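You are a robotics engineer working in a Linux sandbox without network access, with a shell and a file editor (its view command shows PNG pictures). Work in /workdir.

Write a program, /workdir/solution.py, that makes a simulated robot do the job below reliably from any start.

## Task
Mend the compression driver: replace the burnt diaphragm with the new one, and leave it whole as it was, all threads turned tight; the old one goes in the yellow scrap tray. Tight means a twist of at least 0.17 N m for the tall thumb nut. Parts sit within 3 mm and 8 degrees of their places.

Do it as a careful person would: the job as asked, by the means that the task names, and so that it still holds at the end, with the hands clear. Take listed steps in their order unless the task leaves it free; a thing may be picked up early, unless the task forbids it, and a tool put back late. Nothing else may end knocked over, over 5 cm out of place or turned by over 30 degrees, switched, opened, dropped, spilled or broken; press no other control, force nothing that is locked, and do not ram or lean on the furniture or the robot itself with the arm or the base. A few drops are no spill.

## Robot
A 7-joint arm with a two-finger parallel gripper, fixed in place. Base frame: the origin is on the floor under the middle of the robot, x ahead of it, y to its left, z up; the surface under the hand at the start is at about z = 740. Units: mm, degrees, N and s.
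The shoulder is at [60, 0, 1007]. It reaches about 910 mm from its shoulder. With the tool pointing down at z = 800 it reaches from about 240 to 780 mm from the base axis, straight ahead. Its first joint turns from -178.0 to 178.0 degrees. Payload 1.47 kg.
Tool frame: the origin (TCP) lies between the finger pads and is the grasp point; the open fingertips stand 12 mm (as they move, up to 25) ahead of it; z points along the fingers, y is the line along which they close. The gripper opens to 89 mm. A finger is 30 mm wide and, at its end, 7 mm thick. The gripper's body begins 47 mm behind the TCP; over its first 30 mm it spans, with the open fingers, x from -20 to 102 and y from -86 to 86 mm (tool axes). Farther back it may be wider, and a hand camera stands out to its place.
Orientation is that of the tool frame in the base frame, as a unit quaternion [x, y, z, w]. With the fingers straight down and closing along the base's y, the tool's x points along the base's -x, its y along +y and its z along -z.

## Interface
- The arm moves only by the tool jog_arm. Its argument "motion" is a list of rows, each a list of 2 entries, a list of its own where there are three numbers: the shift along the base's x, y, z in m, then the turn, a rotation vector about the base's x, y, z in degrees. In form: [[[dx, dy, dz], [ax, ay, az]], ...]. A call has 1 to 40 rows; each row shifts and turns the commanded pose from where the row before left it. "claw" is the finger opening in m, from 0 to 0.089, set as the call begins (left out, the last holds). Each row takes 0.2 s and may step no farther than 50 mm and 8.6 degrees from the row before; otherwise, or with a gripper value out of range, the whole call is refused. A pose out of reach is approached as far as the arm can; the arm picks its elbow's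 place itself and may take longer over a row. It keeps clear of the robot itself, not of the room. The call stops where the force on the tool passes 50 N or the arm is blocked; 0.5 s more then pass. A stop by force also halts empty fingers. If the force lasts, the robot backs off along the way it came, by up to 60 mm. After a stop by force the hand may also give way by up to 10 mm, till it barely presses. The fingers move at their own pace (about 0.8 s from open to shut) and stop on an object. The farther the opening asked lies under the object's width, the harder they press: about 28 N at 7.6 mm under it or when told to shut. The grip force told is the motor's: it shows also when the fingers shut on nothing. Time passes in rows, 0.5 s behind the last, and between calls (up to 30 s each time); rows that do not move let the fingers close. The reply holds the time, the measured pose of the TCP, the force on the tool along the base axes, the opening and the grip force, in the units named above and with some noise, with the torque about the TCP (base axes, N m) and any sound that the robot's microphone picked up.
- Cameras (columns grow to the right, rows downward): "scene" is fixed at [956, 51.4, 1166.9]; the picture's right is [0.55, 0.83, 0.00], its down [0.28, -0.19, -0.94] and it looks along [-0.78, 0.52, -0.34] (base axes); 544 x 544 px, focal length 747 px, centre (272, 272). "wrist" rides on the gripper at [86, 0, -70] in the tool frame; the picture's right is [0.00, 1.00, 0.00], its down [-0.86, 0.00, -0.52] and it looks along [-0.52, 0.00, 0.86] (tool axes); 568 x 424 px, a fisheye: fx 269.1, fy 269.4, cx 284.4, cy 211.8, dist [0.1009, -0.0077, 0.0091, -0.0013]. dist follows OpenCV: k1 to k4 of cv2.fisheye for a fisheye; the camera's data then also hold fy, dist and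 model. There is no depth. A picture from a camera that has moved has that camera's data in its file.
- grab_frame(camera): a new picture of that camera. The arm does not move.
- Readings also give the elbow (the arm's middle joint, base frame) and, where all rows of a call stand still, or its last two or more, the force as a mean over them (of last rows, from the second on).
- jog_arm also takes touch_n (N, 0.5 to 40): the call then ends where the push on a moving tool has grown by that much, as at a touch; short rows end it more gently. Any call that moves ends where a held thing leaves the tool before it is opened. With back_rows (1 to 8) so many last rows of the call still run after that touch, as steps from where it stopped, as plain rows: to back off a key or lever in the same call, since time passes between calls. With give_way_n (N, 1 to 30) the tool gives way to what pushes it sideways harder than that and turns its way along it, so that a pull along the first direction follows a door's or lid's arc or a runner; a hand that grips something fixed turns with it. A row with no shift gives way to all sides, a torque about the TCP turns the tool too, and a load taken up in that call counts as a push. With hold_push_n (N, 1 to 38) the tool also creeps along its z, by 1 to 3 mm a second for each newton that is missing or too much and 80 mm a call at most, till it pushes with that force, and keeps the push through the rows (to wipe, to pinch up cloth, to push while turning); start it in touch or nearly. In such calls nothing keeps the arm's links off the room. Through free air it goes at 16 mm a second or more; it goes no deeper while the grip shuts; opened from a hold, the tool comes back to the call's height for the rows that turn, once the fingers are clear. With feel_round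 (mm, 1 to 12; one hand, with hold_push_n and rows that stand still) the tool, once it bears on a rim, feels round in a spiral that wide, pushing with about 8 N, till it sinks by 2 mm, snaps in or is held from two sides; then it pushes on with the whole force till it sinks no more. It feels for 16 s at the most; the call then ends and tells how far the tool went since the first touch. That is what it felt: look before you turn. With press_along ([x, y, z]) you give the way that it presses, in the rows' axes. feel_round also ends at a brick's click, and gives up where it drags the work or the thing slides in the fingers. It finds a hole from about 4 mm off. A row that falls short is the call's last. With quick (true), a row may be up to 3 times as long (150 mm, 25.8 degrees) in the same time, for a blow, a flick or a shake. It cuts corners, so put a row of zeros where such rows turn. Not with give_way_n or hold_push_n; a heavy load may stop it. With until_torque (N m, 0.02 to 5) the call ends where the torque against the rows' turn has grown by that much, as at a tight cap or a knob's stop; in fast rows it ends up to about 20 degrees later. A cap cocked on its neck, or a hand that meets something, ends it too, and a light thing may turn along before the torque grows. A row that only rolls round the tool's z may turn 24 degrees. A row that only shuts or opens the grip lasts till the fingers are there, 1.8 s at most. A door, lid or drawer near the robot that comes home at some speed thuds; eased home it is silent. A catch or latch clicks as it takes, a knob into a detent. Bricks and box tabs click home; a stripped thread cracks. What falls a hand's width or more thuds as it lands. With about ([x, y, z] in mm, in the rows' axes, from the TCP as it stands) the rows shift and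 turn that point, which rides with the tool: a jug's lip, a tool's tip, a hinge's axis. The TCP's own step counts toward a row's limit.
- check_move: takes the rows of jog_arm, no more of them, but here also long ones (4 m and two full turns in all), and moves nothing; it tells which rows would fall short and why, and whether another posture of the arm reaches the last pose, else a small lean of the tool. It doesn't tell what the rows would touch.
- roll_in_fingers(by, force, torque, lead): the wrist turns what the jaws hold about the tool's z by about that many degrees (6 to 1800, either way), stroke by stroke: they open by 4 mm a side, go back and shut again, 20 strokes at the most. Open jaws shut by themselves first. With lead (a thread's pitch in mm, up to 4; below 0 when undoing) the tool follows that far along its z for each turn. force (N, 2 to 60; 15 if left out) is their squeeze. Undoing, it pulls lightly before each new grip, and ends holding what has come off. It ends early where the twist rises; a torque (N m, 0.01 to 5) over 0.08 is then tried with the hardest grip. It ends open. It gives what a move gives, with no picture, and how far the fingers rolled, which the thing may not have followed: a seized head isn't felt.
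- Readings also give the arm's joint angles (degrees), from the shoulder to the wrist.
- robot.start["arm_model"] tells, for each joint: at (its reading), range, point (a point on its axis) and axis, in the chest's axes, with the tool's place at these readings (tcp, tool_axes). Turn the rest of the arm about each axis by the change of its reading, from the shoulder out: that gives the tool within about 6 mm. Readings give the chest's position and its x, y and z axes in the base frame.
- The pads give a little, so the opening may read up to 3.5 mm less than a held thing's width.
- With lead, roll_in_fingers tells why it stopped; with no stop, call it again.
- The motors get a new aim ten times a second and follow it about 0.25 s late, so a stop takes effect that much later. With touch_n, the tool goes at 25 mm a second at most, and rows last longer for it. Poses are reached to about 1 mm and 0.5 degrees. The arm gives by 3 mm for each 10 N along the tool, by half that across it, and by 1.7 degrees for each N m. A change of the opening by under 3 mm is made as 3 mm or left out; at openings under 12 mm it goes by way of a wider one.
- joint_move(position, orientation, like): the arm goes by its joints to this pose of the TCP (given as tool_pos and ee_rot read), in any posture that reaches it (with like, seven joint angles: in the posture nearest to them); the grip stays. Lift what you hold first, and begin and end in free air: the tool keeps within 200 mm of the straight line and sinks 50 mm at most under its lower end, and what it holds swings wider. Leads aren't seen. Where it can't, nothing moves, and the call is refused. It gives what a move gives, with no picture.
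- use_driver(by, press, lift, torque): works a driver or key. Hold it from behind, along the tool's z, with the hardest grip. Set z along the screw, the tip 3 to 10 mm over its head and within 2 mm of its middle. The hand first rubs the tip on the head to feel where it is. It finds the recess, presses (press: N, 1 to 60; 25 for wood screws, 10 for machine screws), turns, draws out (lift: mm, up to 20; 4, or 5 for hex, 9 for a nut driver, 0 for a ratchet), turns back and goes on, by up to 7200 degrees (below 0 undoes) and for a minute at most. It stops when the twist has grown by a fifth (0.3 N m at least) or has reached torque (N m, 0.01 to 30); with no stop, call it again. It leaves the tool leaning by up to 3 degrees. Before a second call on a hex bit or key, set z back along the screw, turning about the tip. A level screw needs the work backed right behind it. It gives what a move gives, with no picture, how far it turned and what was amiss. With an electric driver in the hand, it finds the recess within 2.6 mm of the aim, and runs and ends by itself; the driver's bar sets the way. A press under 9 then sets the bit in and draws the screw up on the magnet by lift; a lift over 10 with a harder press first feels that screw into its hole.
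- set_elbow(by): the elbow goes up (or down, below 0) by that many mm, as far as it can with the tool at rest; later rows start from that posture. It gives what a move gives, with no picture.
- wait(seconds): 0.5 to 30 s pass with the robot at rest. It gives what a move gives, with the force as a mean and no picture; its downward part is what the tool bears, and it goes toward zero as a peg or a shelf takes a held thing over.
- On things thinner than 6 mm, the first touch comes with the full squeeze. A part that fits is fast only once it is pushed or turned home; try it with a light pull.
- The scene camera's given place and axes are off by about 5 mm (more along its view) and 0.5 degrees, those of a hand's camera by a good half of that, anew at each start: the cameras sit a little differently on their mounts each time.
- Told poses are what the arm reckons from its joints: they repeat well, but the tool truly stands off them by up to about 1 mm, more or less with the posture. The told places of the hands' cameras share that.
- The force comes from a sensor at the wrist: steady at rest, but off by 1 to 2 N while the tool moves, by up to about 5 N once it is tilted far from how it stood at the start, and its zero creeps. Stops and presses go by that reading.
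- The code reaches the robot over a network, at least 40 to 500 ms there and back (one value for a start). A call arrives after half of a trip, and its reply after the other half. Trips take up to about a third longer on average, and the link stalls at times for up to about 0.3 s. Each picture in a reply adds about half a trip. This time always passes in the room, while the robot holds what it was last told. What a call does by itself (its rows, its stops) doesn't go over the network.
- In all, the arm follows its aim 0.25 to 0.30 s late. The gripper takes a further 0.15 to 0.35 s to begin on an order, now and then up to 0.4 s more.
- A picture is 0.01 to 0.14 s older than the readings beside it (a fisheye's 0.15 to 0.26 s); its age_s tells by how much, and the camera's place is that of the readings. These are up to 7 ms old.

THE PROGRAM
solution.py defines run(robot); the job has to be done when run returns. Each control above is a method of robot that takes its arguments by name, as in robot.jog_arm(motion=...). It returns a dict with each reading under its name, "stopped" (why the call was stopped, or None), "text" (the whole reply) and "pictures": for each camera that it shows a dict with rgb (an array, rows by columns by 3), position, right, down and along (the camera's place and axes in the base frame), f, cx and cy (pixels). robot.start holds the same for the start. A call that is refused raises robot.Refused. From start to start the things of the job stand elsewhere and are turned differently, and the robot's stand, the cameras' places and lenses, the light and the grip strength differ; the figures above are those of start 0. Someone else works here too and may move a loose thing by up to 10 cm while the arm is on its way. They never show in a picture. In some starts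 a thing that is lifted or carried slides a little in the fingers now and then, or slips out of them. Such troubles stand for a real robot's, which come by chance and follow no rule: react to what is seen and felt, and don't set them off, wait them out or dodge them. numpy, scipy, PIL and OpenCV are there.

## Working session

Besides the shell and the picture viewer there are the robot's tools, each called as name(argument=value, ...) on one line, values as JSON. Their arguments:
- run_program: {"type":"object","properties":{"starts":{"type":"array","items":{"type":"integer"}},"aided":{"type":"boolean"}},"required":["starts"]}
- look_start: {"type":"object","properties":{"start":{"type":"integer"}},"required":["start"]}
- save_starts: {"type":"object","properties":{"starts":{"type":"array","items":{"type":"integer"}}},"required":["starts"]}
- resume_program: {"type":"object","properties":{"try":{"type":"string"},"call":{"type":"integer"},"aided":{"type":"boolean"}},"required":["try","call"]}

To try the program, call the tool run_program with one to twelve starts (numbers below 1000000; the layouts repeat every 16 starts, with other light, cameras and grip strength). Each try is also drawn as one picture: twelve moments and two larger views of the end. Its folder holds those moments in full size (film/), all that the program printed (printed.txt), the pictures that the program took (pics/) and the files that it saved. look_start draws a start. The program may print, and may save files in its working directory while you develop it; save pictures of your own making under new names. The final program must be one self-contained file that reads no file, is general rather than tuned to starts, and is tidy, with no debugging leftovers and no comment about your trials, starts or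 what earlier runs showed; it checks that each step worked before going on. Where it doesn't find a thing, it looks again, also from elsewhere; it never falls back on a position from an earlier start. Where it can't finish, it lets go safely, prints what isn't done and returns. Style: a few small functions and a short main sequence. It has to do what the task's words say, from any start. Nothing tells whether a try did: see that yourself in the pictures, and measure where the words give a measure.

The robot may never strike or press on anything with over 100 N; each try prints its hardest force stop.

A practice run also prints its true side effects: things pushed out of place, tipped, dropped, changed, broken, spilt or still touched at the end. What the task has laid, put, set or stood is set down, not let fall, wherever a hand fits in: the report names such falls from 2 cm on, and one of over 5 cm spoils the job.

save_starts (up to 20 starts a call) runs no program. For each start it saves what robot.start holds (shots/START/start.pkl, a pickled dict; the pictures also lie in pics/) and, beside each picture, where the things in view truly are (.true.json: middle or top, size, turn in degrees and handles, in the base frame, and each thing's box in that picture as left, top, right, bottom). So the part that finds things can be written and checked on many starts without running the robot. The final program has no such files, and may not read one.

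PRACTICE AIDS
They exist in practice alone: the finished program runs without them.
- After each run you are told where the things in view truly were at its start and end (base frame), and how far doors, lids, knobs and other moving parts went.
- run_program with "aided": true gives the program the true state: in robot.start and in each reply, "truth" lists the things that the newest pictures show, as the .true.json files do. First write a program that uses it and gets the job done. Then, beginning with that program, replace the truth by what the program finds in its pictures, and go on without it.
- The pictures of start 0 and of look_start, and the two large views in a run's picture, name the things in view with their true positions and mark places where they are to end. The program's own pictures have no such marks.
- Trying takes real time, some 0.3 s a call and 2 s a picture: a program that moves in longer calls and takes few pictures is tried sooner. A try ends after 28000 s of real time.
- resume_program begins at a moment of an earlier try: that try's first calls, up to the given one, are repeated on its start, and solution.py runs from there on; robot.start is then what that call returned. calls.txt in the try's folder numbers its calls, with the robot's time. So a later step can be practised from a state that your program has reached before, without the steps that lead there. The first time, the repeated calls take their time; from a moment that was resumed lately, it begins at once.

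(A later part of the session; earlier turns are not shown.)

```bash
cd /workdir && cat src/5_parts* src/6_nuts* src/7_fallen*
```

```text
# ---------------------------------------------------------------- finding loose parts

HEAD = 35.8 * UP                  # the middle of a nut's head
FALLEN_NUT = np.vstack([rim(41.9 * UP, 12.3, FAR), rim(41.6 * UP, 12.3, NEAR), rim(29.8 * UP, 12.3, NEAR), rim(29.6 * UP, 12.3, BENEATH),
                        rim(0 * UP, 6.3, NEAR), rim(0 * UP, 6.3, BENEATH), flanks(31, 41, 12.3), flanks(2, 20, 6.3)])


def recognise(views, part, guess):
    """A part's exact pose from a close guess, and the share of its edges that fit."""
    pose, share = fit_part(views, part.outline, guess, [4, 4, 3, 6, 6, 0.01], reaches=(12, 8, 5, 3, 2))
    if part.marks is not None:
        pose = best_turn(views, part.marks, pose, np.arange(-part.period / 2, part.period / 2, 2))
        pose, share = fit_part(views, edges(part), pose, [4, 4, 3, 6, 6, 3], reaches=(3, 2, 2))
    if tilt(pose) < part.wobble:
        pose, share = fit_part(views, edges(part), upright(pose, pose[2], pose[5]), [2, 2, 2, 0.01, 0.01, 2], reaches=(3, 2))
    return pose, share


def lying(middle, way, lean=78, offset=HEAD):
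    """The pose of a fallen part, leaning a given way, with a point of its axis at the middle."""
    pose = leaning(ORIGIN, lean, way, 0)
    return np.r_[middle - placed(pose, offset), pose[3:]]


def recognise_fallen(views, p):
    """The pose of a nut that lies on its side or stands on its head at a point, and the share of its edges that fit."""
    views, reaches = [view.matte() for view in views], (12, 8, 5, 3, 2)
    fits = [fit_part(views, FALLEN_NUT, lying(p[:3] + 12 * UP, way), [5, 5, 5, 12, 12, 0.01], reaches=reaches) for way in range(0, 360, 24)]
    fits.append(fit_part(views, FALLEN_NUT, lying(p[:3] + 6 * UP, 0, 179), [5, 5, 3, 0.01, 0.01, 0.01], reaches=reaches))
    return max(fits, key=lambda fit: fit[1])


def recognise_leaning(views, name, p, yaw):
    """The same for a diaphragm or the cover that leans on something, which its colour shows roughly first."""
    part, colour = PARTS[kind(name)], LOOKS[kind(name)][0]
    circles = polar(part.radius + np.array([[-7], [-3], [4], [9]]), np.arange(0, 360, 12), 8.5)

    def mismatch(x):
        return sum(view.read(view.maps[colour] * view.free, placed(np.r_[x, 0], circles)).mean(1) for view in views) @ [-1, -1, 1, 1]

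    guesses = [leaning(p + part.radius * math.sin(math.radians(lean)) * UP, lean, way, 0)[:5] for lean in (20, 55) for way in range(0, 360, 60)]
    fits = [minimize(mismatch, x, method="Nelder-Mead", options={"initial_simplex": x + 12 * np.eye(6, 5), "xatol": 0.5, "fatol": 0.01}) for x in guesses]
    starts = [np.r_[fit.x[:3], steeper * fit.x[3:], yaw] for fit in sorted(fits, key=lambda fit: fit.fun)[:3] for steeper in (1, 1.35)]
    return max((recognise(views, part, start) for start in starts), key=lambda fit: fit[1])


def centre(name, pose):
    return placed(pose, HEAD if kind(name) == "nut" else PARTS[kind(name)].top * UP)


def cylinder(pose, radius, height):
    return placed(pose, polar(radius, np.arange(0, 360, 15), [[0], [height]]).reshape(-1, 3))


def sightings(room, name, views, near):
    """Rough poses of a part on the bench near a point or on the driver, the likeliest first."""
    driver, lifts = room.places["driver"], np.array([-26, -14, 4] if name in NUTS else [0, 22])
    nuts = [cylinder(room.places[nut], 14, 44) for nut in NUTS if nut != name and nut in room.places]
    body = [cylinder(driver, 63, DRIVER_TOP)] * (name != "driver")
    found = spots(name, [view.without(nuts + body) for view in views], near, room.level + lifts, 200)
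    if body and apart(driver, near) < 150:
        found += spots(name, [view.without(nuts) for view in views], driver, room.level + DRIVER_TOP + lifts + 8 * (name in NUTS), 52)
    return [pose for _, pose in sorted(found, key=lambda sighting: -sighting[0]) if room.depth[0] < pose[:3] @ room.inward < room.depth[1] - 15]


def examine(room, name, views, rough, yaw):
    """The best fit of a part at a rough pose, however it lies, and the share of its edges that fit."""
    p = at(rough, room.floor(rough, but=name))
    fit = recognise(views, PARTS[kind(name)], upright(p, p[2], yaw))
    if fit[1] < 0.65 and name != "driver":
        fit = max(fit, recognise_fallen(views, p) if name in NUTS else recognise_leaning(views, name, p, yaw), key=lambda fit: fit[1])
    face = placed(fit[0], polar(8, np.arange(0, 360, 45), 9))
    if name == "new diaphragm" and np.mean([view.read(view.maps["red"], face) for view in views]) > 0.6:
        return lying(face.mean(0), heading(frame(fit[0])[:, 2]) + 180, min(180 - tilt(fit[0]), 179), 0 * UP), fit[1]
    return fit


def locate(room, name):
    """Finds a part exactly: where it was last known, else at each likely spot round about, also seen from high up."""
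    part, last = PARTS[kind(name)], room.places[name]
    views = room.look_round(centre(name, last), *[(45, 25), (55, 45)] if kind(name) == "nut" else [(50, 30), (60, 55), (50, 30)])
    pose, share = recognise(views, part, last) if tilt(last) < 45 else (last, 0)
    seen, here, tried = list(views), centre(name, last), []
    for attempt in range(12):
        LOG("locate", name, "last", last[:3], "fit", pose, share)
        if share > (0.62 if attempt == 0 else 0.45 if tilt(pose) < 45 else 0.4):
            room.places[name] = pose
            return pose
        if attempt % 4 == 2:
            seen += room.look_round(here if attempt > 2 else centre(name, last), (190, 60), (190, 60), (190, 60))
        rough = next((pose for pose in sightings(room, name, seen, last) if sum(apart(pose, old) < 20 for old in tried) < 1 + attempt // 6), None)
        if rough is None:
            continue
        if attempt or apart(rough, here) > 30:
            here = at(rough, room.floor(rough, but=name) + max(part.top, 1.4 * part.radius))
            views = room.look_round(here, (45, 30), (55, 55), (45, 30))
            seen += views
            rough = next((pose for pose in sightings(room, name, views, here) if apart(pose, here) < 25), rough)
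        tried.append(rough)
        pose, share = examine(room, name, views, rough, last[5])
    raise Trouble("did not find the " + kind(name))


# ---------------------------------------------------------------- moving loose parts

SLACK = 11.0                      # how much wider than a part the fingers open

# A place for a part: the turn after which it fits again, the height of the pins it goes over, and how near is near enough.
Goal = namedtuple("Goal", "pose period pins within")


def roominess(room, name, tools):
    """How much room, up to 1, the hand has at each of these poses round a part; easy headings count a little more."""
    width = PARTS[kind(name)].width
    points = np.vstack([hand_points(width), hand_points(width + SLACK)])
    wrist = apart(np.array([placed(tool, 250 * UP) for tool in tools]), SHOULDER)
    twist = abs(tools[:, 5] - bearing(tools[0]))
    limits = [room.clearance(tools, points) / (2.5 * MARGIN), room.space(tools, points, 0.3, but=name) / 8,
              (wrist - 170) / 40, (715 - wrist) / 25, (165 - twist - tilt(tools[0]) / 2) / 15]
    return np.minimum(np.min(limits, 0), 1) - (twist + abs(tools[:, 5] - room.arm.aim[5])) / 3000


def grips(name, pose):
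    """The tool poses that hold a part from above."""
    return np.array([np.r_[placed(pose, PARTS[kind(name)].grip * UP), pose[3:5], yaw] for yaw in bearing(pose) + np.arange(-150, 151, 5.0)])


def placings(hold, goal):
    """The tool poses that put a part, held so, at its goal."""
    tools = np.array([carried(ORIGIN, hold, goal.pose + [0, 0, 0, 0, 0, angle]) for angle in range(0, 360, goal.period)])
    tools[:, 5] = bearing(goal.pose) + wrap(tools[:, 5] - bearing(goal.pose))
    return tools


def grab(room, name, tools, score):
    """Grips a part from the best tool pose that the hand gets to, and lifts it; tells whether it is held."""
    arm, part = room.arm, PARTS[kind(name)]
    for _ in range(3):
        tool, gap = tools[score.argmax()], part.width + (SLACK if score.max() > 0.2 else SLACK / 2)
        LOG("grab", name, tool, score.max())
        above = np.r_[placed(tool, 24 * UP), tool[3:]]
        if room.travel(above, grip=gap):
            arm.settle(above)
            if arm.go(tool + arm.aim - above, step=3, touch_n=4):
                break
            arm.go(above)
        score = score - (abs(wrap(tools[:, 5] - tool[5], 180)) < 25) - (score == score.max())
    else:
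        return False
    if not arm.grasp(part.width):
        arm.release(gap)
        arm.go(above)
        return False
    room.held, room.hold = name, carried(room.places.pop(name), arm.pose(), ORIGIN)
    arm.shift(20 * UP, step=3)
    return True


def take(room, name, goal):
    """Picks up a part so that the hand has room both here and at the goal; tells whether it is held."""
    pose = room.places[name]
    tools, later = grips(name, pose), grips(name, goal.pose)
    fits = abs(wrap(pose[5] + later[:, 5] - tools[:, 5, None] - goal.pose[5], goal.period)) < 2.6
    free, free_later = roominess(room, name, tools), np.where(fits, roominess(room, name, later), -9).max(1)
    return grab(room, name, tools, np.minimum(free, free_later) + 0.2 * (free + free_later))


def check_hold(room):
    """Sees how the held part lies in the fingers, where it may have slid."""
    part, view, tool = room.load(), room.look(), room.arm.pose()
    view, model = (view.matte(), FALLEN_NUT) if tilt(room.hold) > 20 and room.held in NUTS else (view, edges(part))
    pose, share = fit_part([view], model, carried(room.hold, ORIGIN, tool), [3, 0.5, 3, 1, 5, 3], facing=tool[5])
    LOG("hold", room.held, room.hold, "->", carried(pose, tool, ORIGIN), share)
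    if tilt(carried(pose, tool, ORIGIN)) < part.wobble:
        pose, share = fit_part([view], model, np.r_[pose[:3], tool[3:5], pose[5]], [2, 0.5, 2, 0.01, 0.01, 2], reaches=(3, 2), facing=tool[5])
        LOG("    square", carried(pose, tool, ORIGIN), share)
    if share > 0.4:
        room.hold = carried(pose, tool, ORIGIN)


def approach(room, pose, pins, doubt=2.7):
    """Brings the held part down at a pose until it bears; tells how far over that pose it stopped."""
    arm = room.arm
    if not room.travel(raised(carried(ORIGIN, room.hold, pose), pins + 14)):
        return math.inf
    check_hold(room)
    tool = carried(ORIGIN, room.hold, pose)
    if arm.go(raised(tool, pins + 4), step=4, touch_n=3):
        arm.settle(raised(tool, pins + 4))
        arm.touch_down(tool[2] - 6)
    if pins and arm.pos[2] > tool[2] + doubt:
        arm.feel_round()
    LOG("approach", room.held, arm.pos - tool[:3])
    return arm.pos[2] - tool[2]


def let_go(room):
    """Opens the fingers and lifts them clear of the part."""
    arm, part = room.arm, room.load()
    room.places[room.held] = carried(room.hold, ORIGIN, arm.pose())
    arm.release(part.width + SLACK)
    arm.go(np.r_[placed(arm.aim, 26 * UP), arm.aim[3:]], step=10)


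def set_down(room, goal):
    """Sets the held part down at its goal, turned so that the hand has most room; tells whether it got there."""
    tools = placings(room.hold, goal)
    pose = carried(room.hold, ORIGIN, tools[roominess(room, room.held, tools).argmax()])
    for _ in range(2):
        if approach(room, pose, goal.pins) < np.clip(goal.within / 2, 3.5, 12):
            let_go(room)
            return True
        room.arm.shift((goal.pins + 5) * UP, step=3)
    return False


def has_arrived(pose, goal):
    return (apart(pose, goal.pose) < goal.within and abs(pose[2] - goal.pose[2]) < np.clip(goal.within / 2, 2.5, 15) and tilt(pose) < max(4, goal.within)
            and abs(wrap(pose[5] - goal.pose[5], goal.period)) < 5)


def move(room, name, find_goal, lift=take, put=set_down):
    """Brings a part to its goal and sees that it is there; picks it up again if it slips or sits badly."""
    goal = find_goal(room, name)
    for attempt in range(12):
        pose = locate(room, name)
        if has_arrived(pose, goal):
            return
        try:
            if tilt(pose) > 30 and name != "cover":
                stand_up(room, name)
            elif lift(room, name, goal):
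                for _ in range(3):
                    if put(room, goal):
                        break
                    goal = find_goal(room, name)
            if room.load() and not set_down(room, free_place(room, name)):
                break
        except Slipped:
            print("the", kind(name), "slipped from the fingers")
            fallen = carried(room.hold, ORIGIN, room.arm.pose())
            room.places[name] = upright(fallen, room.floor(fallen) + PARTS[kind(name)].radius, fallen[5])
            room.arm.shift(40 * UP)
    raise Trouble("could not bring the " + kind(name) + " to its place")


# ---------------------------------------------------------------- where the parts go

def free_place(room, name, near=None):
    """A bare patch of the bench near a point, or else near the driver."""
    near, posts, radius = room.places["driver"] if near is None else near, room.posts(but=name)[1:], PARTS[kind(name)].radius
    for attempt in range(5):
        ground, wood, _ = mosaic(room.overview, "wood", near, room.level, 420, 6)
        bare = 6 * cv2.distanceTransform(cv2.medianBlur((wood > 0.5).astype(np.uint8), 3), cv2.DIST_L2, 5).ravel()
        ground = ground.reshape(-1, 3)
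        if attempt and bare[best] > radius + 5:
            return Goal(upright(ground[best], room.level, 0), 5, 0, 30)
        space = np.minimum(bare, (apart(ground[:, None], posts) - posts[:, 3]).min(1))
        score = np.minimum(space, radius + 50) - apart(ground, near) / 15 - np.maximum(abs(apart(ground, SHOULDER) - 470) - 150, 0)
        best = next(k for k in np.argsort(-score) if room.clearance([upright(ground[k], room.level + 45, bearing(ground[k]) + 90)], hand_points(60)) > 20)
        LOG("free", ground[best], space[best])
        room.overview += room.look_round(ground[best], (100, 60))
    raise Trouble("found no bare place on the bench")


def tray_floor(room, name):
    """The middle of the scrap tray, as it stands now."""
    for _ in range(4):
        tray = room.places["tray"]
        seen = spot("tray", room.look_round(tray[:3], (130, 70), (130, 70)), tray, room.level, 170)
        LOG("tray", seen)
        if seen is not None and apart(seen, tray) < 30:
            room.places["tray"] = seen
            return Goal(upright(seen, room.level + TRAY_FLOOR, 0), 5, 0, 45)
        if seen is None:
            seen = spot("tray", overlook(room, bearing(tray)), tray, room.level, 250)
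        room.places["tray"] = tray if seen is None else seen
    raise Trouble("did not find the scrap tray")


def diaphragm_seat(room, name):
    """The place between the two locating pins of the open driver."""
    driver = locate(room, "driver")
    room.places["driver"] = driver = upright(driver, room.level, driver[5])
    views = room.look_round(driver[:3] + DRIVER_TOP * UP, (50, 35), (50, 45))
    seat = raised(best_turn(views, LOCATING_PINS, driver, [0, 90]), DRIVER_TOP)
    LOG("seat", seat)
    return Goal(seat, 180, 6, 2.2)


def cover_seat(room, name):
    """The cover's place on the studs, turned as it was at first."""
    return Goal(raised(room.places["driver"], DRIVER_TOP), 360, 17, 2.5)


# ---------------------------------------------------------------- thumb nuts

NUT = PARTS["nut"]
PITCH, THREAD = 0.8, 5.0          # the thread's pitch and length
SNUG, TIGHT, ENOUGH = 0.12, 0.24, 0.2             # twists in N m: seated, aimed at, and still safely tight


def sweep(room, nut):
    """The widest span of headings over which the hand can turn a nut."""
    yaws = bearing(nut) + np.arange(-144, 145, 4.0)
    clear = room.clearance([upright(nut, nut[2] + NUT.grip, yaw) for yaw in yaws], hand_points(NUT.width + SLACK))
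    for margin, steps in ((2 * MARGIN, 40), (1.4 * MARGIN, 25), (MARGIN, 15), (MARGIN / 2, 10)):
        ends = np.flatnonzero(np.diff(np.r_[0, clear > margin, 0])).reshape(-1, 2)
        if len(ends) and np.ptp(ends, axis=1).max() > steps:
            first, last = ends[np.ptp(ends, axis=1).argmax()]
            return yaws[first], yaws[last - 1]
    raise Trouble("the hand has no room to turn a nut")


def straddle(room, axis, yaw):
    """Lowers the open fingers round the head of a nut on the driver; tells whether they got there."""
    tool = upright(axis, axis[2], yaw)
    if room.travel(raised(tool, 20), grip=NUT.width + SLACK) and room.arm.go(tool, step=4, touch_n=6):
        return True
    room.arm.go(raised(tool, 20))
    return False


def swing(arm, axis, yaw):
    """Opens the fingers and brings them round a nut's axis to a heading."""
    arm.width = None
    arm.go(upright(axis, axis[2], arm.aim[5]), upright(axis, axis[2], yaw), grip=NUT.width + SLACK - 2)


def stroke(room, axis, start, end, **options):
    """Turns a nut from one heading to another; tells how far, and where its axis is felt to be."""
    arm, seated = room.arm, room.level + FLANGE_TOP + NUT.grip
    swing(arm, axis, start)
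    arm.go(upright(axis, axis[2], end), grip=NUT.width - SQUEEZE, rest=2, **options)
    if arm.gap < NUT.width - 4:
        raise Trouble("the fingers missed a nut")
    turned = arm.aim[5] - start
    height = np.clip(axis[2] + PITCH * turned / 360, seated, seated + THREAD)
    return abs(turned), at(axis[:2] + np.clip(0.15 * arm.force[:2], -0.8, 0.8), height)


def is_on_thread(arm):
    """Pulls lightly at the held nut."""
    start = arm.pos[2]
    for _ in range(6):
        arm.shift(2.5 * UP, rest=2)
        if arm.pos[2] > start + 2 or arm.force[2] < -4:
            break
    return arm.pos[2] < start + 2


def unscrew(room, name, goal):
    """Takes a nut, turning it off its stud if it is on one; tells whether it is held."""
    arm, nut = room.arm, room.places[name]
    if apart(nut, placed(room.places["driver"], STUDS)).min() > 4:
        return take(room, name, goal)
    out = np.clip(nut[2] - room.level - FLANGE_TOP - 1, 0, THREAD)
    (low, high), axis, total = sweep(room, nut), at(nut, room.level + FLANGE_TOP + out + NUT.grip), 360 * out / PITCH
    if not straddle(room, axis, (low + high) / 2):
        return False
    while total < 2 * 360 * THREAD / PITCH:
        turned, axis = stroke(room, axis, low, high)
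        total += turned
        if total > 0.8 * 360 * THREAD / PITCH and not is_on_thread(arm):
            LOG("off", name, total, "axis", axis, "seen", nut, "stud", placed(room.places["driver"], STUDS)[NUTS.index(name)])
            arm.width, room.held, room.hold = NUT.width, name, np.r_[-NUT.grip * UP, 0, 0, 0]
            del room.places[name]
            arm.shift(14 * UP, step=3)
            return True
    raise Trouble("a nut did not come off")


def start_thread(room, stud, yaw):
    """Sets the held nut on a stud and turns it under a light push; tells whether the thread took."""
    arm = room.arm
    over = approach(room, upright(stud, stud[2] + THREAD, yaw + room.hold[5]), 4, doubt=2.0)
    if over == math.inf:
        return False
    nut = raised(carried(room.hold, ORIGIN, arm.aim), -3)
    arm.go(*[carried(ORIGIN, room.hold, nut - [0, 0, 0, 0, 0, angle]) for angle in (0, 30, 60)], rest=2)
    LOG("start", over, arm.pos, arm.force)
    if is_on_thread(arm):
        return True
    arm.shift(10 * UP, step=3)
    return False


def screw_on(room, goal):
    """Starts the held nut on its stud and runs it down until it is snug; tells whether the thread took."""
    arm, (low, high) = room.arm, sweep(room, goal.pose)
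    if not any(start_thread(room, goal.pose, high) for _ in range(2)):
        return False
    room.places[room.held], axis, total, stops = goal.pose, at(goal.pose, goal.pose[2] + THREAD + NUT.grip), 0, 0
    while total < 1.5 * 360 * THREAD / PITCH and stops < 3:
        turned, axis = stroke(room, axis, high, low, until_torque=SNUG)
        total, stops = total + turned, stops + 1 if arm.stopped else 0
        if stops and total > 0.85 * 360 * THREAD / PITCH:
            break
    LOG("on", room.held, total, stops, "axis", axis, "goal", goal.pose)
    arm.release(NUT.width + SLACK)
    arm.shift(26 * UP, step=10)
    return True


def tighten(room, name):
    """Turns a snug nut on in small steps until it takes the full twist."""
    arm, nut, twists = room.arm, room.places[name], []
    (low, high), axis = sweep(room, nut), at(nut, room.level + FLANGE_TOP + NUT.grip)
    if not straddle(room, axis, high):
        raise Trouble("the fingers did not get round a nut")
    for _ in range(8):
        swing(arm, axis, high)
        zero = np.mean([arm.rest() for _ in range(3)])
        arm.go(grip=0, rest=2)
        for yaw in np.arange(high - 4, max(low, high - 110), -4.0):
            arm.go(upright(axis, axis[2], yaw))
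            twists.append(arm.twist - zero)
            if sum(twist >= TIGHT for twist in twists) >= 2:
                break
        if sum(twist >= ENOUGH for twist in twists) >= 2:
            break
    LOG("tight", name, zero, np.array(twists))
    arm.release(NUT.width + SLACK)
    arm.shift(26 * UP, step=10)
    if sum(twist >= ENOUGH for twist in twists) < 2:
        raise Trouble("a nut did not get tight")


def parking_pin(room, name):
    """The pin of the plate on which a nut waits; a place on the bench if the hand has no room there."""
    pin = upright(placed(room.places["plate"], PINS[NUTS.index(name)]), room.level + PLATE_TOP, 0)
    return Goal(pin, 5, 12, 6) if roominess(room, name, grips(name, pin)).max() > 0.3 else free_place(room, name, pin)


def own_stud(room, name):
    """The place on the cover that a nut came from."""
    stud = placed(room.places["driver"], STUDS[NUTS.index(name)])
    return Goal(upright(stud, room.level + FLANGE_TOP, 0), 5, 4, 3)


# ---------------------------------------------------------------- a fallen nut or diaphragm

MOST_LEAN = 52.0                  # how far the hand can lean either way just over the bench


def side_grips(room, name, pose, leans, rolls=(0,)):
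    """The tool poses that hold a fallen part across its round side, with the hand leaning the way that it does and rolled round it."""
    pivot, tools = placed(pose, HEAD if name in NUTS else 4.5 * UP), []
    pivot[2] = max(pivot[2], room.floor(pivot, but=name) + 12)
    for way, lean, roll in product(range(0, 360, 30) if tilt(pose) > 160 else [heading(frame(pose)[:, 2])], leans, rolls):
        slant = spin(way)[:2, :2] @ [roll, lean]
        position = placed(np.r_[pivot, slant, way], np.array([-6 * np.sign(lean), 0, 20]))
        tools += [np.r_[position, slant, bearing(pivot) + wrap(yaw - bearing(pivot))] for yaw in (way, way + 180)]
    return np.array(tools)


def resting_places(room, name, place):
    """The held part's poses at a place, the roomiest first: upright if the hand can lean that far, else tipped so that it lies better."""
    slant, way = tilt(room.hold), heading(frame(room.hold)[:, 2])
    lean = slant if slant < MOST_LEAN else 0 if slant > 150 else np.clip(slant - 100 * (name in NUTS), 0, MOST_LEAN)
    goals = []
    for yaw in range(0, 360, 20):
        tool = leaning(ORIGIN, -lean, way + yaw, yaw)
        tool[:3] = place[:3] - at(placed(tool, room.hold[:3]), placed(tool, room.body(room.arm.gap))[:, 2].min() - 2)
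        goals.append(Goal(carried(room.hold, ORIGIN, tool), 360, 0, 30))

    def room_now_and_next(goal):
        regrips = side_grips(room, name, goal.pose, [40]) if lean < slant else grips(name, goal.pose)
        return min(roominess(room, name, placings(room.hold, goal)).max(), roominess(room, name, regrips).max())

    return sorted(goals, key=room_now_and_next, reverse=True)


def stand_up(room, name):
    """Turns a fallen part toward upright on a bare place; tells whether that worked.

    The hand leans one way to grip it and the other way to set it down. Where room is short, the part is only moved.
    """
    pose = room.places[name]
    place, half = free_place(room, name, pose).pose, min(tilt(pose) / 2, 62 if name not in NUTS else MOST_LEAN)
    for leans, rolls, least in (([half, half - 8, min(half + 8, 62)], [0], 0.3), ([0, 20, -20], [0, 12, -12], -1)):
        tools = side_grips(room, name, pose, leans, rolls)
        score = roominess(room, name, tools) - abs(np.hypot(tools[:, 3], tools[:, 4]) - leans[0]) / 100
        LOG("stand_up", pose, score.max())
        if score.max() > least and grab(room, name, tools, score):
            return any(set_down(room, goal) for goal in resting_places(room, name, place)[:12:2])
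    return False
```

```bash
cd /workdir && cat dev/ed.py dev/sum.py dev/lg.sh; ls runs | tail -12; dev/lg.sh 028_start123 200 | tail -30
```

```text
def sub(p, a, b):
    s=open(p).read(); assert s.count(a)==1, (p, a, s.count(a)); open(p,'w').write(s.replace(a,b))
def between(p, a, b, new):
    s=open(p).read(); i=s.index(a); j=s.index(b,i) if b else len(s); open(p,'w').write(s[:i]+new+s[j:])
H,V,A,R,P,N,F,M=['/workdir/src/'+n for n in ('1_head.py','2_view.py','3_arm.py','4_room.py','5_parts.py','6_nuts.py','7_fallen.py','9_main.py')]
import sys,re,glob
for d in sorted(glob.glob('/workdir/runs/%s_*'%sys.argv[1])):
    try: L=open(d+'/log.txt').read()
    except OSError: continue
    tw=[]
    for m in re.finditer(r'## tight nut \d \S+ \[([^]]*)\]',L): tw.append(sorted(map(float,m[1].split()))[-2])
    on=re.findall(r'## on nut \d (\S+) (\d)',L); off=re.findall(r'## off nut \d (\S+)',L)
    ring=re.findall(r'## locate new diaphragm last .*fit \[([^]]*)\] (\S+)',L); seat=re.findall(r'## seat \[([^]]*)\]',L)
    rs=''
    if ring and seat:
        a=list(map(float,ring[-1][0].split())); b=list(map(float,seat[-1].split())); rs='ring %.1f %.1f %.1f %.1f'%(a[0]-b[0],a[1]-b[1],a[2]-b[2],(a[5]-b[5]+90)%180-90)
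    sh=[float(x) for x in re.findall(r'## locate .*\] (\S+)\n',L)]
    print(d.split('start')[1],'tw',tw,'on',[int(float(a)) for a,_ in on],rs,'feel',L.count("feel_round"),'low',sum(s<.62 for s in sh),'chk',L.count(' check '),'jm',L.count(' join '),'grabs',L.count('## grab'),'starts',L.count('## start'),'snd',len(re.findall('thud|crack',L)))
#!/bin/bash
# short log: only notes, stops, grips
grep -E "^##|stopped|Error|Trouble|line |sound|went" /workdir/runs/$1/log.txt | sed -E "s/ jog_ / /; s/stopped in row/ST/; s/: the force on the tool changed by.*//; s/ j [-0-9.]+ [-0-9.]+//; s/  +/ /g" | cut -c1-${2:-210}
027_start3
027_start5
027_start7
027_start9
028_start120
028_start121
028_start122
028_start123
028_start124
028_start125
028_start126
028_start127
## ===== find the things 0.0
## edges [-0.01 1. 0. ] 140.59 677.77
## ===== find the driver 50.0
## calib [291.09 477.95 790. 0. 0. 0. ] [293.29 479.15 732.99 0. -0. 70.04 3.63 2.13 -0. -0.02 0.07 -0.06] 0.79
```

```bash
cd /workdir && grep -h "## level" runs/02[2-8]*/log.txt runs/01*/log.txt 2>/dev/null | awk '{print $3}' | sort -n | uniq -c | awk '{printf "%s ", $2}'; echo; grep -h "## calib" runs/*/log.txt | sed -E 's/.*\] \[ *//' | awk '{print $3}' | sort -n | tr '\n' ' '; echo; grep -n " check " runs/028_start127/log.txt | awk -F: '{print int($1/50)*50}' | uniq -c; dev/lg.sh 028_start127 150 | head -90
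```

```text
738.9 739.2 739.3 739.5 739.8 739.9 740.0 740.1 740.2 740.3 740.4 740.5 740.6 740.7 740.8 
732.99 733.64 733.88 734.04 734.42 734.9 736.23 736.3 736.33 736.37 736.38 736.4 736.42 736.42 736.46 736.47 736.51 736.53 736.92 736.93 736.98 737.06 737.07 737.09 737.1 737.26 737.75 738.94 739.22 739.31 739.36 739.68 739.8 739.9 739.91 740.2 740.25 740.51 740.71 740.82 740.85 740.98 741.11 741.24 741.25 741.36 741.46 741.51 741.59 741.73 741.74 742.06 742.52 742.64 744.52 744.79 746.16 746.3 746.38 746.41 
     47 50
     50 100
     50 150
     50 200
     49 250
     36 400
     46 450
## ===== find the things 0.0
## edges [-0.01 1. 0. ] 82.91 693.33
## ===== find the driver 13.8
## calib [220.9 462.46 790. 0. 0. 0. ] [221.03 461.8 746.16 0. -0. 53.57 -4.01 -2.99 0. 0.28 -0.05 -0.02] 0.81
42 54.2 [0.0, 0.0, -23.0] 0 {'touch_n': 3.0} -> [220.6, 462.1, 851.6] 144.0 F [-0.1, -0.3, 0.8] M [0.0, 0.0, 0.01] g 0.0 22.2 ST 11
## level 739.9 [-4.01 -2.99 6.26 0.28 -0.05 -0.02]
## ===== find the plate 55.0
## plate [-125.48 381.28 740.02 0. -0. 0.26] 0.88
## edges [-0. 1. 0.] 83.13 693.49
## ===== take off nut 1 91.1
## locate nut 1 last [174.9 454.85 797.9 ] fit [174.78 455.02 798.08 -0. -0. 0. ] 0.74
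## off nut 1 2304.0 axis [174.51 454.75 857.9 ] seen [174.78 455.02 798.08 -0. -0. 0. ] stud [174.9 454.85 739.9 ]
## hold nut 1 [ -0. -0. -55. 0. 0. 0.] -> [ -0.6 -0.07 -55.17 -0.01 0.25 -0. ] 0.84
## square [ -0.49 -0.09 -55.19 0. 0. -0. ] 0.84
343 204.7 [0.0, 0.0, -22.0] 0 {'touch_n': 3.0} -> [-152.9, 354.7, 803.7] 124.9 F [-0.4, 0.1, 0.3] M [0.01, -0.01, 0.01] g 24.8 27.7 ST 10
## approach nut 1 [0.31 0.7 0.41]
## locate nut 1 last [-152.45 354.3 748.51] fit [-152.47 353.76 748.15 -0. 0. 124.87] 0.76
## ===== take off nut 2 227.2
## locate nut 2 last [227.98 415.67 797.9 ] fit [227.8 415.55 797.89 -0. 0. -0. ] 0.73
## off nut 2 2304.0 axis [227.51 415.88 857.9 ] seen [227.8 415.55 797.89 -0. 0. -0. ] stud [227.98 415.67 739.9 ]
## hold nut 2 [ -0. -0. -55. 0. 0. 0.] -> [ -0.39 -0.03 -54.6 0.19 0.17 -0. ] 0.79
## square [ -0.37 -0.1 -54.67 0. 0. 0. ] 0.82
402 343.8 [0.0, 0.0, -22.0] 0 {'touch_n': 3.0} -> [-97.9, 355.0, 803.2] 115.2 F [-0.1, -0.1, -0.1] M [0.02, -0.02, 0.01] g 24.5 27.9 ST 10
## approach nut 2 [0.19 0.8 0.43]
## locate nut 2 last [-97.74 354.76 748.53] fit [-97.61 354.45 748.12 -0. 0. 115.16] 0.84
## ===== take off nut 4 376.4
## locate nut 4 last [214.08 507.93 797.9 ] fit [214.23 507.69 798.15 0. 0. -0. ] 0.77
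## off nut 4 2304.0 axis [215.17 507.34 857.9 ] seen [214.23 507.69 798.15 0. 0. -0. ] stud [214.08 507.93 739.9 ]
## hold nut 4 [ -0. -0. -55. 0. 0. 0.] -> [ -0.28 -0.15 -54.03 0.02 0.22 -0. ] 0.87
## square [ -0.13 -0.18 -54.01 -0. 0. -0. ] 0.84
543 490.8 [0.0, 0.0, -22.0] 0 {'touch_n': 3.0} -> [-153.6, 408.9, 802.8] 120.7 F [-0.1, -0.4, 0.8] M [0.03, -0.04, 0.0] g 24.5 28.3 ST 10
## approach nut 4 [-0.27 0.22 0.69]
## locate nut 4 last [-153.23 408.92 748.79] fit [-153.11 408.33 747.68 -0. 0. 120.67] 0.75
## ===== take off nut 3 513.0
## locate nut 3 last [267.16 468.75 797.9 ] fit [267.18 468.51 797.66 -0. -0. 0. ] 0.74
## off nut 3 2304.0 axis [266.41 468.61 857.9 ] seen [267.18 468.51 797.66 -0. -0. 0. ] stud [267.16 468.75 739.9 ]
## hold nut 3 [ -0. -0. -55. 0. 0. 0.] -> [ 0.06 -0.04 -54.18 0.05 0.33 0. ] 0.81
## square [ 0.18 -0.07 -54.23 0. 0. 0. ] 0.79
598 625.9 [0.0, 0.0, -22.0] 0 {'touch_n': 3.0} -> [-97.9, 409.0, 802.9] 115.7 F [0.0, 0.1, 0.7] M [-0.01, -0.01, 0.01] g 24.5 28.0 ST 10
## approach nut 3 [0.19 0.28 0.57]
## locate nut 3 last [-97.76 409.22 748.67] fit [-97.44 408.09 748.02 -0. 0. 115.74] 0.75
## ===== take off the cover 646.9
## free [131.03 341.8 739.9 ] 90.0
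## locate cover last [221.03 461.8 789.9 ] fit [ 220.72 461.48 789.74 -0. 0. -216.14] 0.76
## grab cover [220.72 461.48 838.34 -0. 0. 70.8 ] 1.35
## hold cover [ -0.51 -0.36 -47.86 -0.09 0.07 -287.33] -> [ -0.29 -0.5 -46.45 -0.36 1.76 -287.01] 0.62
642 692.6 [0.0, 0.0, -10.0] 0 {'touch_n': 3.0} -> [131.2, 341.2, 789.0] 72.7 F [0.0, 0.0, -1.6] M [0.01, 0.0, 0.0] g 35.7 27.7 ST 4
## approach cover [0.73 0.41 2.66]
## locate cover last [131.68 342.23 742.56] fit [ 131.63 341.57 740.03 -0. 0. -214.48] 0.81
## ===== scrap the burnt diaphragm 712.9
## tray [399.7 425.16 739.9 0. 0. 0. ]
## locate burnt diaphragm last [221.03 461.8 789.9 ] fit [ 220.71 461.6 790.26 0. -0. -306.48] 0.86
## grab burnt diaphragm [220.71 461.6 814.46 0. -0. 135.8 ] 1.34
## hold burnt diaphragm [ 0.43 -0.35 -24.74 -0.11 -0.04 -443.16] -> [ 0.54 -0.49 -24.44 -0.31 1.29 -442.14] 0.72
## square [ 1.04 -0.42 -23.98 -0. 0. -442.67] 0.69
694 769.1 [0.0, 0.0, -10.0] 0 {'touch_n': 3.0} -> [399.3, 424.4, 768.7] 83.5 F [0.1, -0.2, 0.7] M [0.02, 0.0, 0.0] g 56.1 27.9 ST 5
## approach burnt diaphragm [0.14 0.21 0.82]
## locate burnt diaphragm last [399.76 425.39 744.72] fit [ 399.56 424.71 743.92 -0. -0. -359.77] 0.76
## ===== see that it lies in the tray 789.3
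## tray [400.2 425.66 739.9 0. 0. 0. ]
## locate burnt diaphragm last [399.56 424.71 743.92] fit [ 399.68 424.79 743.98 0. 0. -359.69] 0.82
## ===== put in the new diaphragm 816.6
## locate driver last [221.03 461.8 739.9 ] fit [ 220.61 461.49 740.01 0. 0. -216.39] 0.86
## seat [ 220.61 461.49 789.9 0. 0. -126.39]
## locate new diaphragm last [-38.6 430.96 740. ] fit [-36.5 430.37 740.24 0. -0. -21.51] 0.89
## grab new diaphragm [-36.5 430.37 764.44 0. -0. 152.64] 1.06
## hold new diaphragm [ 0.5 -0.15 -24.26 -0.22 -0.05 -174.69] -> [ 1.08 -0.48 -23.75 -0.41 1.01 -174.89] 0.78
## square [ 1.68 -0.44 -23.15 -0. 0. -174.94] 0.72
777 887.4 [0.0, 0.0, -16.0] 0 {'touch_n': 3.0} -> [219.7, 461.1, 814.2] 49.0 F [0.5, -0.1, 0.6] M [0.07, -0.03, -0.01] g 56.1 27.9 ST 7
## approach new diaphragm [0.53 0.57 1.15]
## locate new diaphragm last [221.13 462.08 791.05] fit [ 220.33 461.43 789.9 0. 0. -125.87] 0.83
## ===== put the cover back 908.2
## locate cover last [131.63 341.57 740.03] fit [ 131.49 341.51 739.93 -0. -0. -214.45] 0.75
## grab cover [131.49 341.51 788.53 -0. -0. -26.82] 1.35
## hold cover [ 0.41 -0.15 -48.87 0.14 -0.09 -188.21] -> [ 0.17 -0.3 -48.47 0.1 -0.15 -188.9 ] 0.75
## square [ 0.13 -0.33 -48.38 0. -0. -188.85] 0.75
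823 949.6 [0.0, 0.0, -27.0] 0 {'touch_n': 3.0} -> [220.9, 462.2, 838.7] -27.1 F [0.0, 0.1, -0.7] M [0.07, -0.02, 0.0] g 35.7 27.8 ST 14
## approach cover [0.26 0.36 0.42]
## locate cover last [220.68 461.9 790.32] fit [ 221. 461.99 789.99 -0. 0. -215.46] 0.75
## ===== screw on nut 3 968.2
## locate nut 3 last [-97.44 408.09 748.02] fit [-97.46 408.14 748.22 -0. 0. 115.74] 0.81
## grab nut 3 [-97.46 408.14 803.22 -0. 0. 6.1 ] 1.35
## hold nut 3 [ 0.5 -0.54 -54.88 -0.24 -0.1 109.09] -> [ 0.67 -0.13 -55.05 -0.39 0.34 109.09] 0.91
## square [ 0.98 0.17 -54.97 -0. 0. 109.09] 0.99
868 1015.3 [0.0, 0.0, -14.0] 0 {'touch_n': 3.0} -> [267.3, 469.1, 858.2] -149.4 F [0.1, -0.1, 0.5] M [0.06, 0.0, 0.01] g 24.8 27.8 ST 6
## approach nut 3 [-0.19 -0.02 0.33]
## start 0.33 [267.4 468.6 858. ] [-1.69 -0.73 5.32]
888 1093.2 [0.0, 0.0, 0.0] -288 {'until_torque': 0.12, 'claw': 0.0128} -> [267.6, 468.1, 853.6] 96.0 F [0.2, -0.6, -0.2] M [0.07, -0.03, -0.08] g 24.1
## on nut 3 2130.19 1 axis [266.81 467.52 853.17] goal [266.73 468.48 797.9 0. 0. 0. ]
## locate nut 3 last [266.73 468.48 797.9 ] fit [267.77 466.75 798. -0. -0. 0. ] 0.8
```

```bash
cd /workdir && sed -n '50,60p;295,312p;395,402p;490,500p' runs/028_start127/log.txt | cut -c1-330; grep -n "## =====" runs/028_start127/log.txt
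```

```text
51 67.7 jog_ [1.1, -66.5, 10.0] -110  -> [-101.5, 330.1, 817.3] 115.9 F [0.0, 0.2, -0.2] M [-0.02, 0.0, 0.0] g 70.0 0.0 j 13.8 -0.8  
52 68.7 jog_ [0.0, 0.0, 0.0] 0  -> [-101.6, 330.4, 817.5] 116.0 F [0.0, 0.11, -0.02] M [-0.01, 0.0, 0.0] g 70.0 0.1 j 13.7 -1.0  
53 picture 
54 check 17 would fall short: row 5, 6, 7, 8, 9, 10, 11, 12, 13, 14, 15, 16 (row 5: the arm would meet the robot's body; short by 4.0 mm and 7.0 degrees; another posture of the arm reaches the last pose)
55 check 20 would fall short: row 17, 18, 19 (row 17: the arm would meet the robot's body; short by 21.0 mm and 0.0 degrees; another posture of the arm reaches the last pose)
56 check 20 would fall short: row 1, 2, 3 (row 1: the arm would meet the robot's body; short by 21.0 mm and 0.0 degrees; another posture of the arm reaches the last pose)
57 check 17 would fall short: row 7, 9, 10, 11, 12, 13, 14, 15, 16 (row 7: the arm would meet the robot's body; short by 3.0 mm and 6.0 degrees; another posture of the arm reaches the last pose)
58 check 20 would fall short: row 7, 9, 10, 11, 12, 13, 14, 15, 16, 17, 18, 19 (row 7: the arm would meet the robot's body; short by 2.0 mm and 3.0 degrees; another posture of the arm reaches the last pose)
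59 check 17 would fall short: row 4, 6, 7, 8, 11, 12, 13, 14, 15, 16 (row 4: the arm would meet the robot's body; short by 8.0 mm and 7.0 degrees; another posture of the arm reaches the last pose)
60 check 23 would fall short: row 4, 7, 8, 9, 10, 11, 12, 13, 14, 15, 16, 17, 18, 21, 22 (row 4: the arm would meet the robot's body; short by 2.0 mm and 3.0 degrees; another posture of the arm reaches the last p
61 check 17 would fall short: row 3, 4, 5, 6, 7, 8, 11, 12, 13, 14, 15, 16 (row 3: the arm would meet the robot's body; short by 15.0 mm and 7.0 degrees; another posture of the arm reaches the last pose)
296 check 23 would fall short: row 7, 9, 10, 11, 19, 20, 21, 22 (row 7: the arm would meet the robot's body; short by 11.0 mm and 2.0 degrees; another posture of the arm reaches the last pose)
297 check 27 would fall short: row 8, 13, 14, 15, 16, 17, 26 (row 8: the arm would meet the robot's body; short by 19.0 mm and 0.0 degrees; another posture of the arm reaches the last pose)
298 check 31 would fall short: row 8, 10, 11, 12, 13, 14, 15, 16, 17, 18, 19, 29 (row 8: the arm would meet the robot's body; short by 20.0 mm and 0.0 degrees; another posture of the arm reaches the last pose)
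299 check 26 would fall short: row 24, 25 (row 24: the arm would meet the robot's body; short by 32.0 mm and 0.0 degrees; another posture of the arm reaches the last pose)
301 90.1 jog_ [-8.8, 18.0, -10.0] 0  -> [-109.4, 346.4, 809.5] 116.0 F [0.1, 0.2, 0.1] M [-0.02, 0.02, 0.0] g 70.0 0.0 j 14.0 0.5  
302 91.1 jog_ [0.0, 0.0, 0.0] 0  -> [-109.2, 346.0, 809.4] 116.0 F [-0.03, 0.06, 0.02] M [-0.02, -0.02, 0.0] g 70.0 0.1 j 14.0 0.4  
303 picture 
## plate [-125.48  381.28  740.02    0.     -0.      0.26] 0.88
## edges [-0.  1.  0.] 83.13 693.49
## ===== take off nut 1 91.1
305 96.8 jog_ [309.0, 111.4, 69.3] 70  -> [200.4, 458.1, 877.8] -174.2 F [-0.1, -0.3, -0.5] M [0.04, -0.01, 0.0] g 70.0 0.0 j -3.9 -113.3  
306 97.8 jog_ [0.0, 0.0, 0.0] 0  -> [200.0, 458.4, 878.2] -174.2 F [-0.11, 0.11, 0.02] M [-0.01, -0.03, 0.0] g 70.0 0.1 j -3.8 -113.2  
307 picture 
309 105.5 jog_ [-62.1, 22.7, 10.0] -220  -> [139.5, 480.8, 887.9] -34.1 F [0.1, -0.2, 0.0] M [0.03, 0.02, 0.0] g 70.0 0.0 j -18.2 112.2  
310 106.5 jog_ [0.0, 0.0, 0.0] 0  -> [139.5, 480.8, 887.9] -34.1 F [0.04, -0.11, -0.1] M [0.03, 0.01, 0.0] g 70.0 0.0 j -18.2 112.2  
311 picture 
## locate nut 1 last [174.9  454.85 797.9 ] fit [174.78 455.02 798.08  -0.    -0.     0.  ] 0.74
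313 112.5 jog_ [35.3, -25.8, -15.0] 110 {'claw': 0.0358} -> [175.1, 454.5, 873.5] 75.9 F [0.0, 0.1, 0.0] M [-0.02, 0.0, 0.01] g 36.0 0.1 j -8.8 -1.1  
395 335.3 jog_ [-325.4, -62.0, -44.8] -97  -> [-99.4, 353.2, 829.4] 115.2 F [-0.2, -0.2, -0.5] M [0.04, -0.03, 0.01] g 24.5 27.7 j 39.1 -3.1  
396 336.3 jog_ [0.0, 0.0, 0.0] 0  -> [-99.1, 353.2, 829.2] 115.2 F [-0.14, -0.17, -0.54] M [0.04, -0.04, 0.01] g 24.5 27.8 j 39.1 -3.2  
397 picture 
## hold nut 2 [ -0.  -0. -55.   0.   0.   0.] -> [ -0.39  -0.03 -54.6    0.19   0.17  -0.  ] 0.79
##     square [ -0.37  -0.1  -54.67   0.     0.     0.  ] 0.82
398 337.7 jog_ [-0.2, 0.3, -10.3] 0 {'touch_n': 3} -> [-99.4, 353.1, 819.5] 115.2 F [-0.3, -0.2, -0.2] M [0.04, -0.04, 0.01] g 24.5 28.1 j 39.3 -1.7  
399 338.8 jog_ [0.0, 0.0, 0.0] 0  -> [-99.4, 353.1, 819.6] 115.2 F [-0.29, -0.15, -0.32] M [0.03, -0.06, 0.01] g 24.5 28.1 j 39.2 -1.7  
400 340.0 jog_ [0.9, 0.8, 0.0] 0  -> [-98.8, 354.0, 819.3] 115.2 F [-0.31, -0.11, -0.38] M [0.01, -0.06, 0.01] g 24.5 27.6 j 39.2 -1.8  
488 check 23 would fall short: row 21, 22, 23 (row 21: the arm would meet the robot's body; short by 47.0 mm and 0.0 degrees; another posture of the arm reaches the last pose)
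489 check 22 would fall short: row 9, 21, 22 (row 9: the arm would meet the robot's body; short by 6.0 mm and 7.0 degrees; another posture of the arm reaches the last pose)
490 check 24 would fall short: row 22, 23, 24 (row 22: the arm would meet the robot's body; short by 28.0 mm and 0.0 degrees; another posture of the arm reaches the last pose)
491 check 22 would fall short: row 7, 9, 10, 11, 12, 13, 14, 15, 16, 21, 22 (row 7: the arm would meet the robot's body; short by 9.0 mm and 7.0 degrees; another posture of the arm reaches the last pose)
492 check 25 would fall short: row 8, 9, 10, 11, 12, 13, 14, 15, 16, 17, 18, 19, 20, 21, 22, 23, 24, 25 (row 8: the arm would meet the robot's body; short by 3.0 mm and 10.0 degrees; another posture of the arm rea
493 check 27 would fall short: row 5, 6, 7, 8, 9, 10, 11, 12, 13, 14, 15, 16, 17, 18, 19, 20, 21, 22, 23, 24, 25, 26, 27 (row 5: the arm would meet the robot's body; short by 12.0 mm and 0.0 degrees; another postu
494 check 24 would fall short: row 22, 23, 24 (row 22: the arm would meet the robot's body; short by 22.0 mm and 0.0 degrees; another posture of the arm reaches the last pose)
495 366.4 set_ [0.0, 0.0, 0.0] 0 {'by': 300} -> [-80.2, 371.8, 829.2] -136.0 F [-0.3, -0.1, 0.0] M [0.01, -0.04, 0.01] g 70.4 0.0 j 36.7 -113.8  ['out of reach, approached as far as the arm can: row 1']
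497 374.5 jog_ [-58.4, 2.4, 10.0] -250  -> [-137.9, 375.7, 839.7] -25.8 F [0.0, -0.3, 0.1] M [0.05, 0.0, 0.01] g 70.4 0.2 j 52.7 148.4  
498 375.4 set_ [0.0, 0.0, 0.0] 0 {'by': 300} -> [-138.0, 375.4, 839.7] -25.8 F [-0.1, -0.2, -0.2] M [0.03, -0.02, 0.0] g 70.4 0.1 j 52.7 148.3  ['out of reach, approached as far as the arm can: row 1']
499 376.4 jog_ [0.0, 0.0, 0.0] 0  -> [-138.0, 375.4, 839.7] -25.8 F [-0.12, -0.2, -0.09] M [0.03, -0.02, 0.0] g 70.4 0.0 j 52.7 148.3  
1:## ===== find the things 0.0
17:## ===== find the driver 13.8
44:## ===== find the plate 55.0
304:## ===== take off nut 1 91.1
359:## ===== take off nut 2 227.2
503:## ===== take off nut 4 376.4
561:## ===== take off nut 3 513.0
615:## ===== take off the cover 646.9
659:## ===== scrap the burnt diaphragm 712.9
710:## ===== see that it lies in the tray 789.3
728:## ===== put in the new diaphragm 816.6
788:## ===== put the cover back 908.2
832:## ===== screw on nut 3 968.2
895:## ===== screw on nut 4 1110.8
955:## ===== screw on nut 2 1255.0
1018:## ===== screw on nut 1 1404.4
1078:## ===== tighten nut 1 1552.0
1102:## ===== tighten nut 3 1583.3
1125:## ===== tighten nut 2 1606.4
1146:## ===== tighten nut 4 1628.5
```

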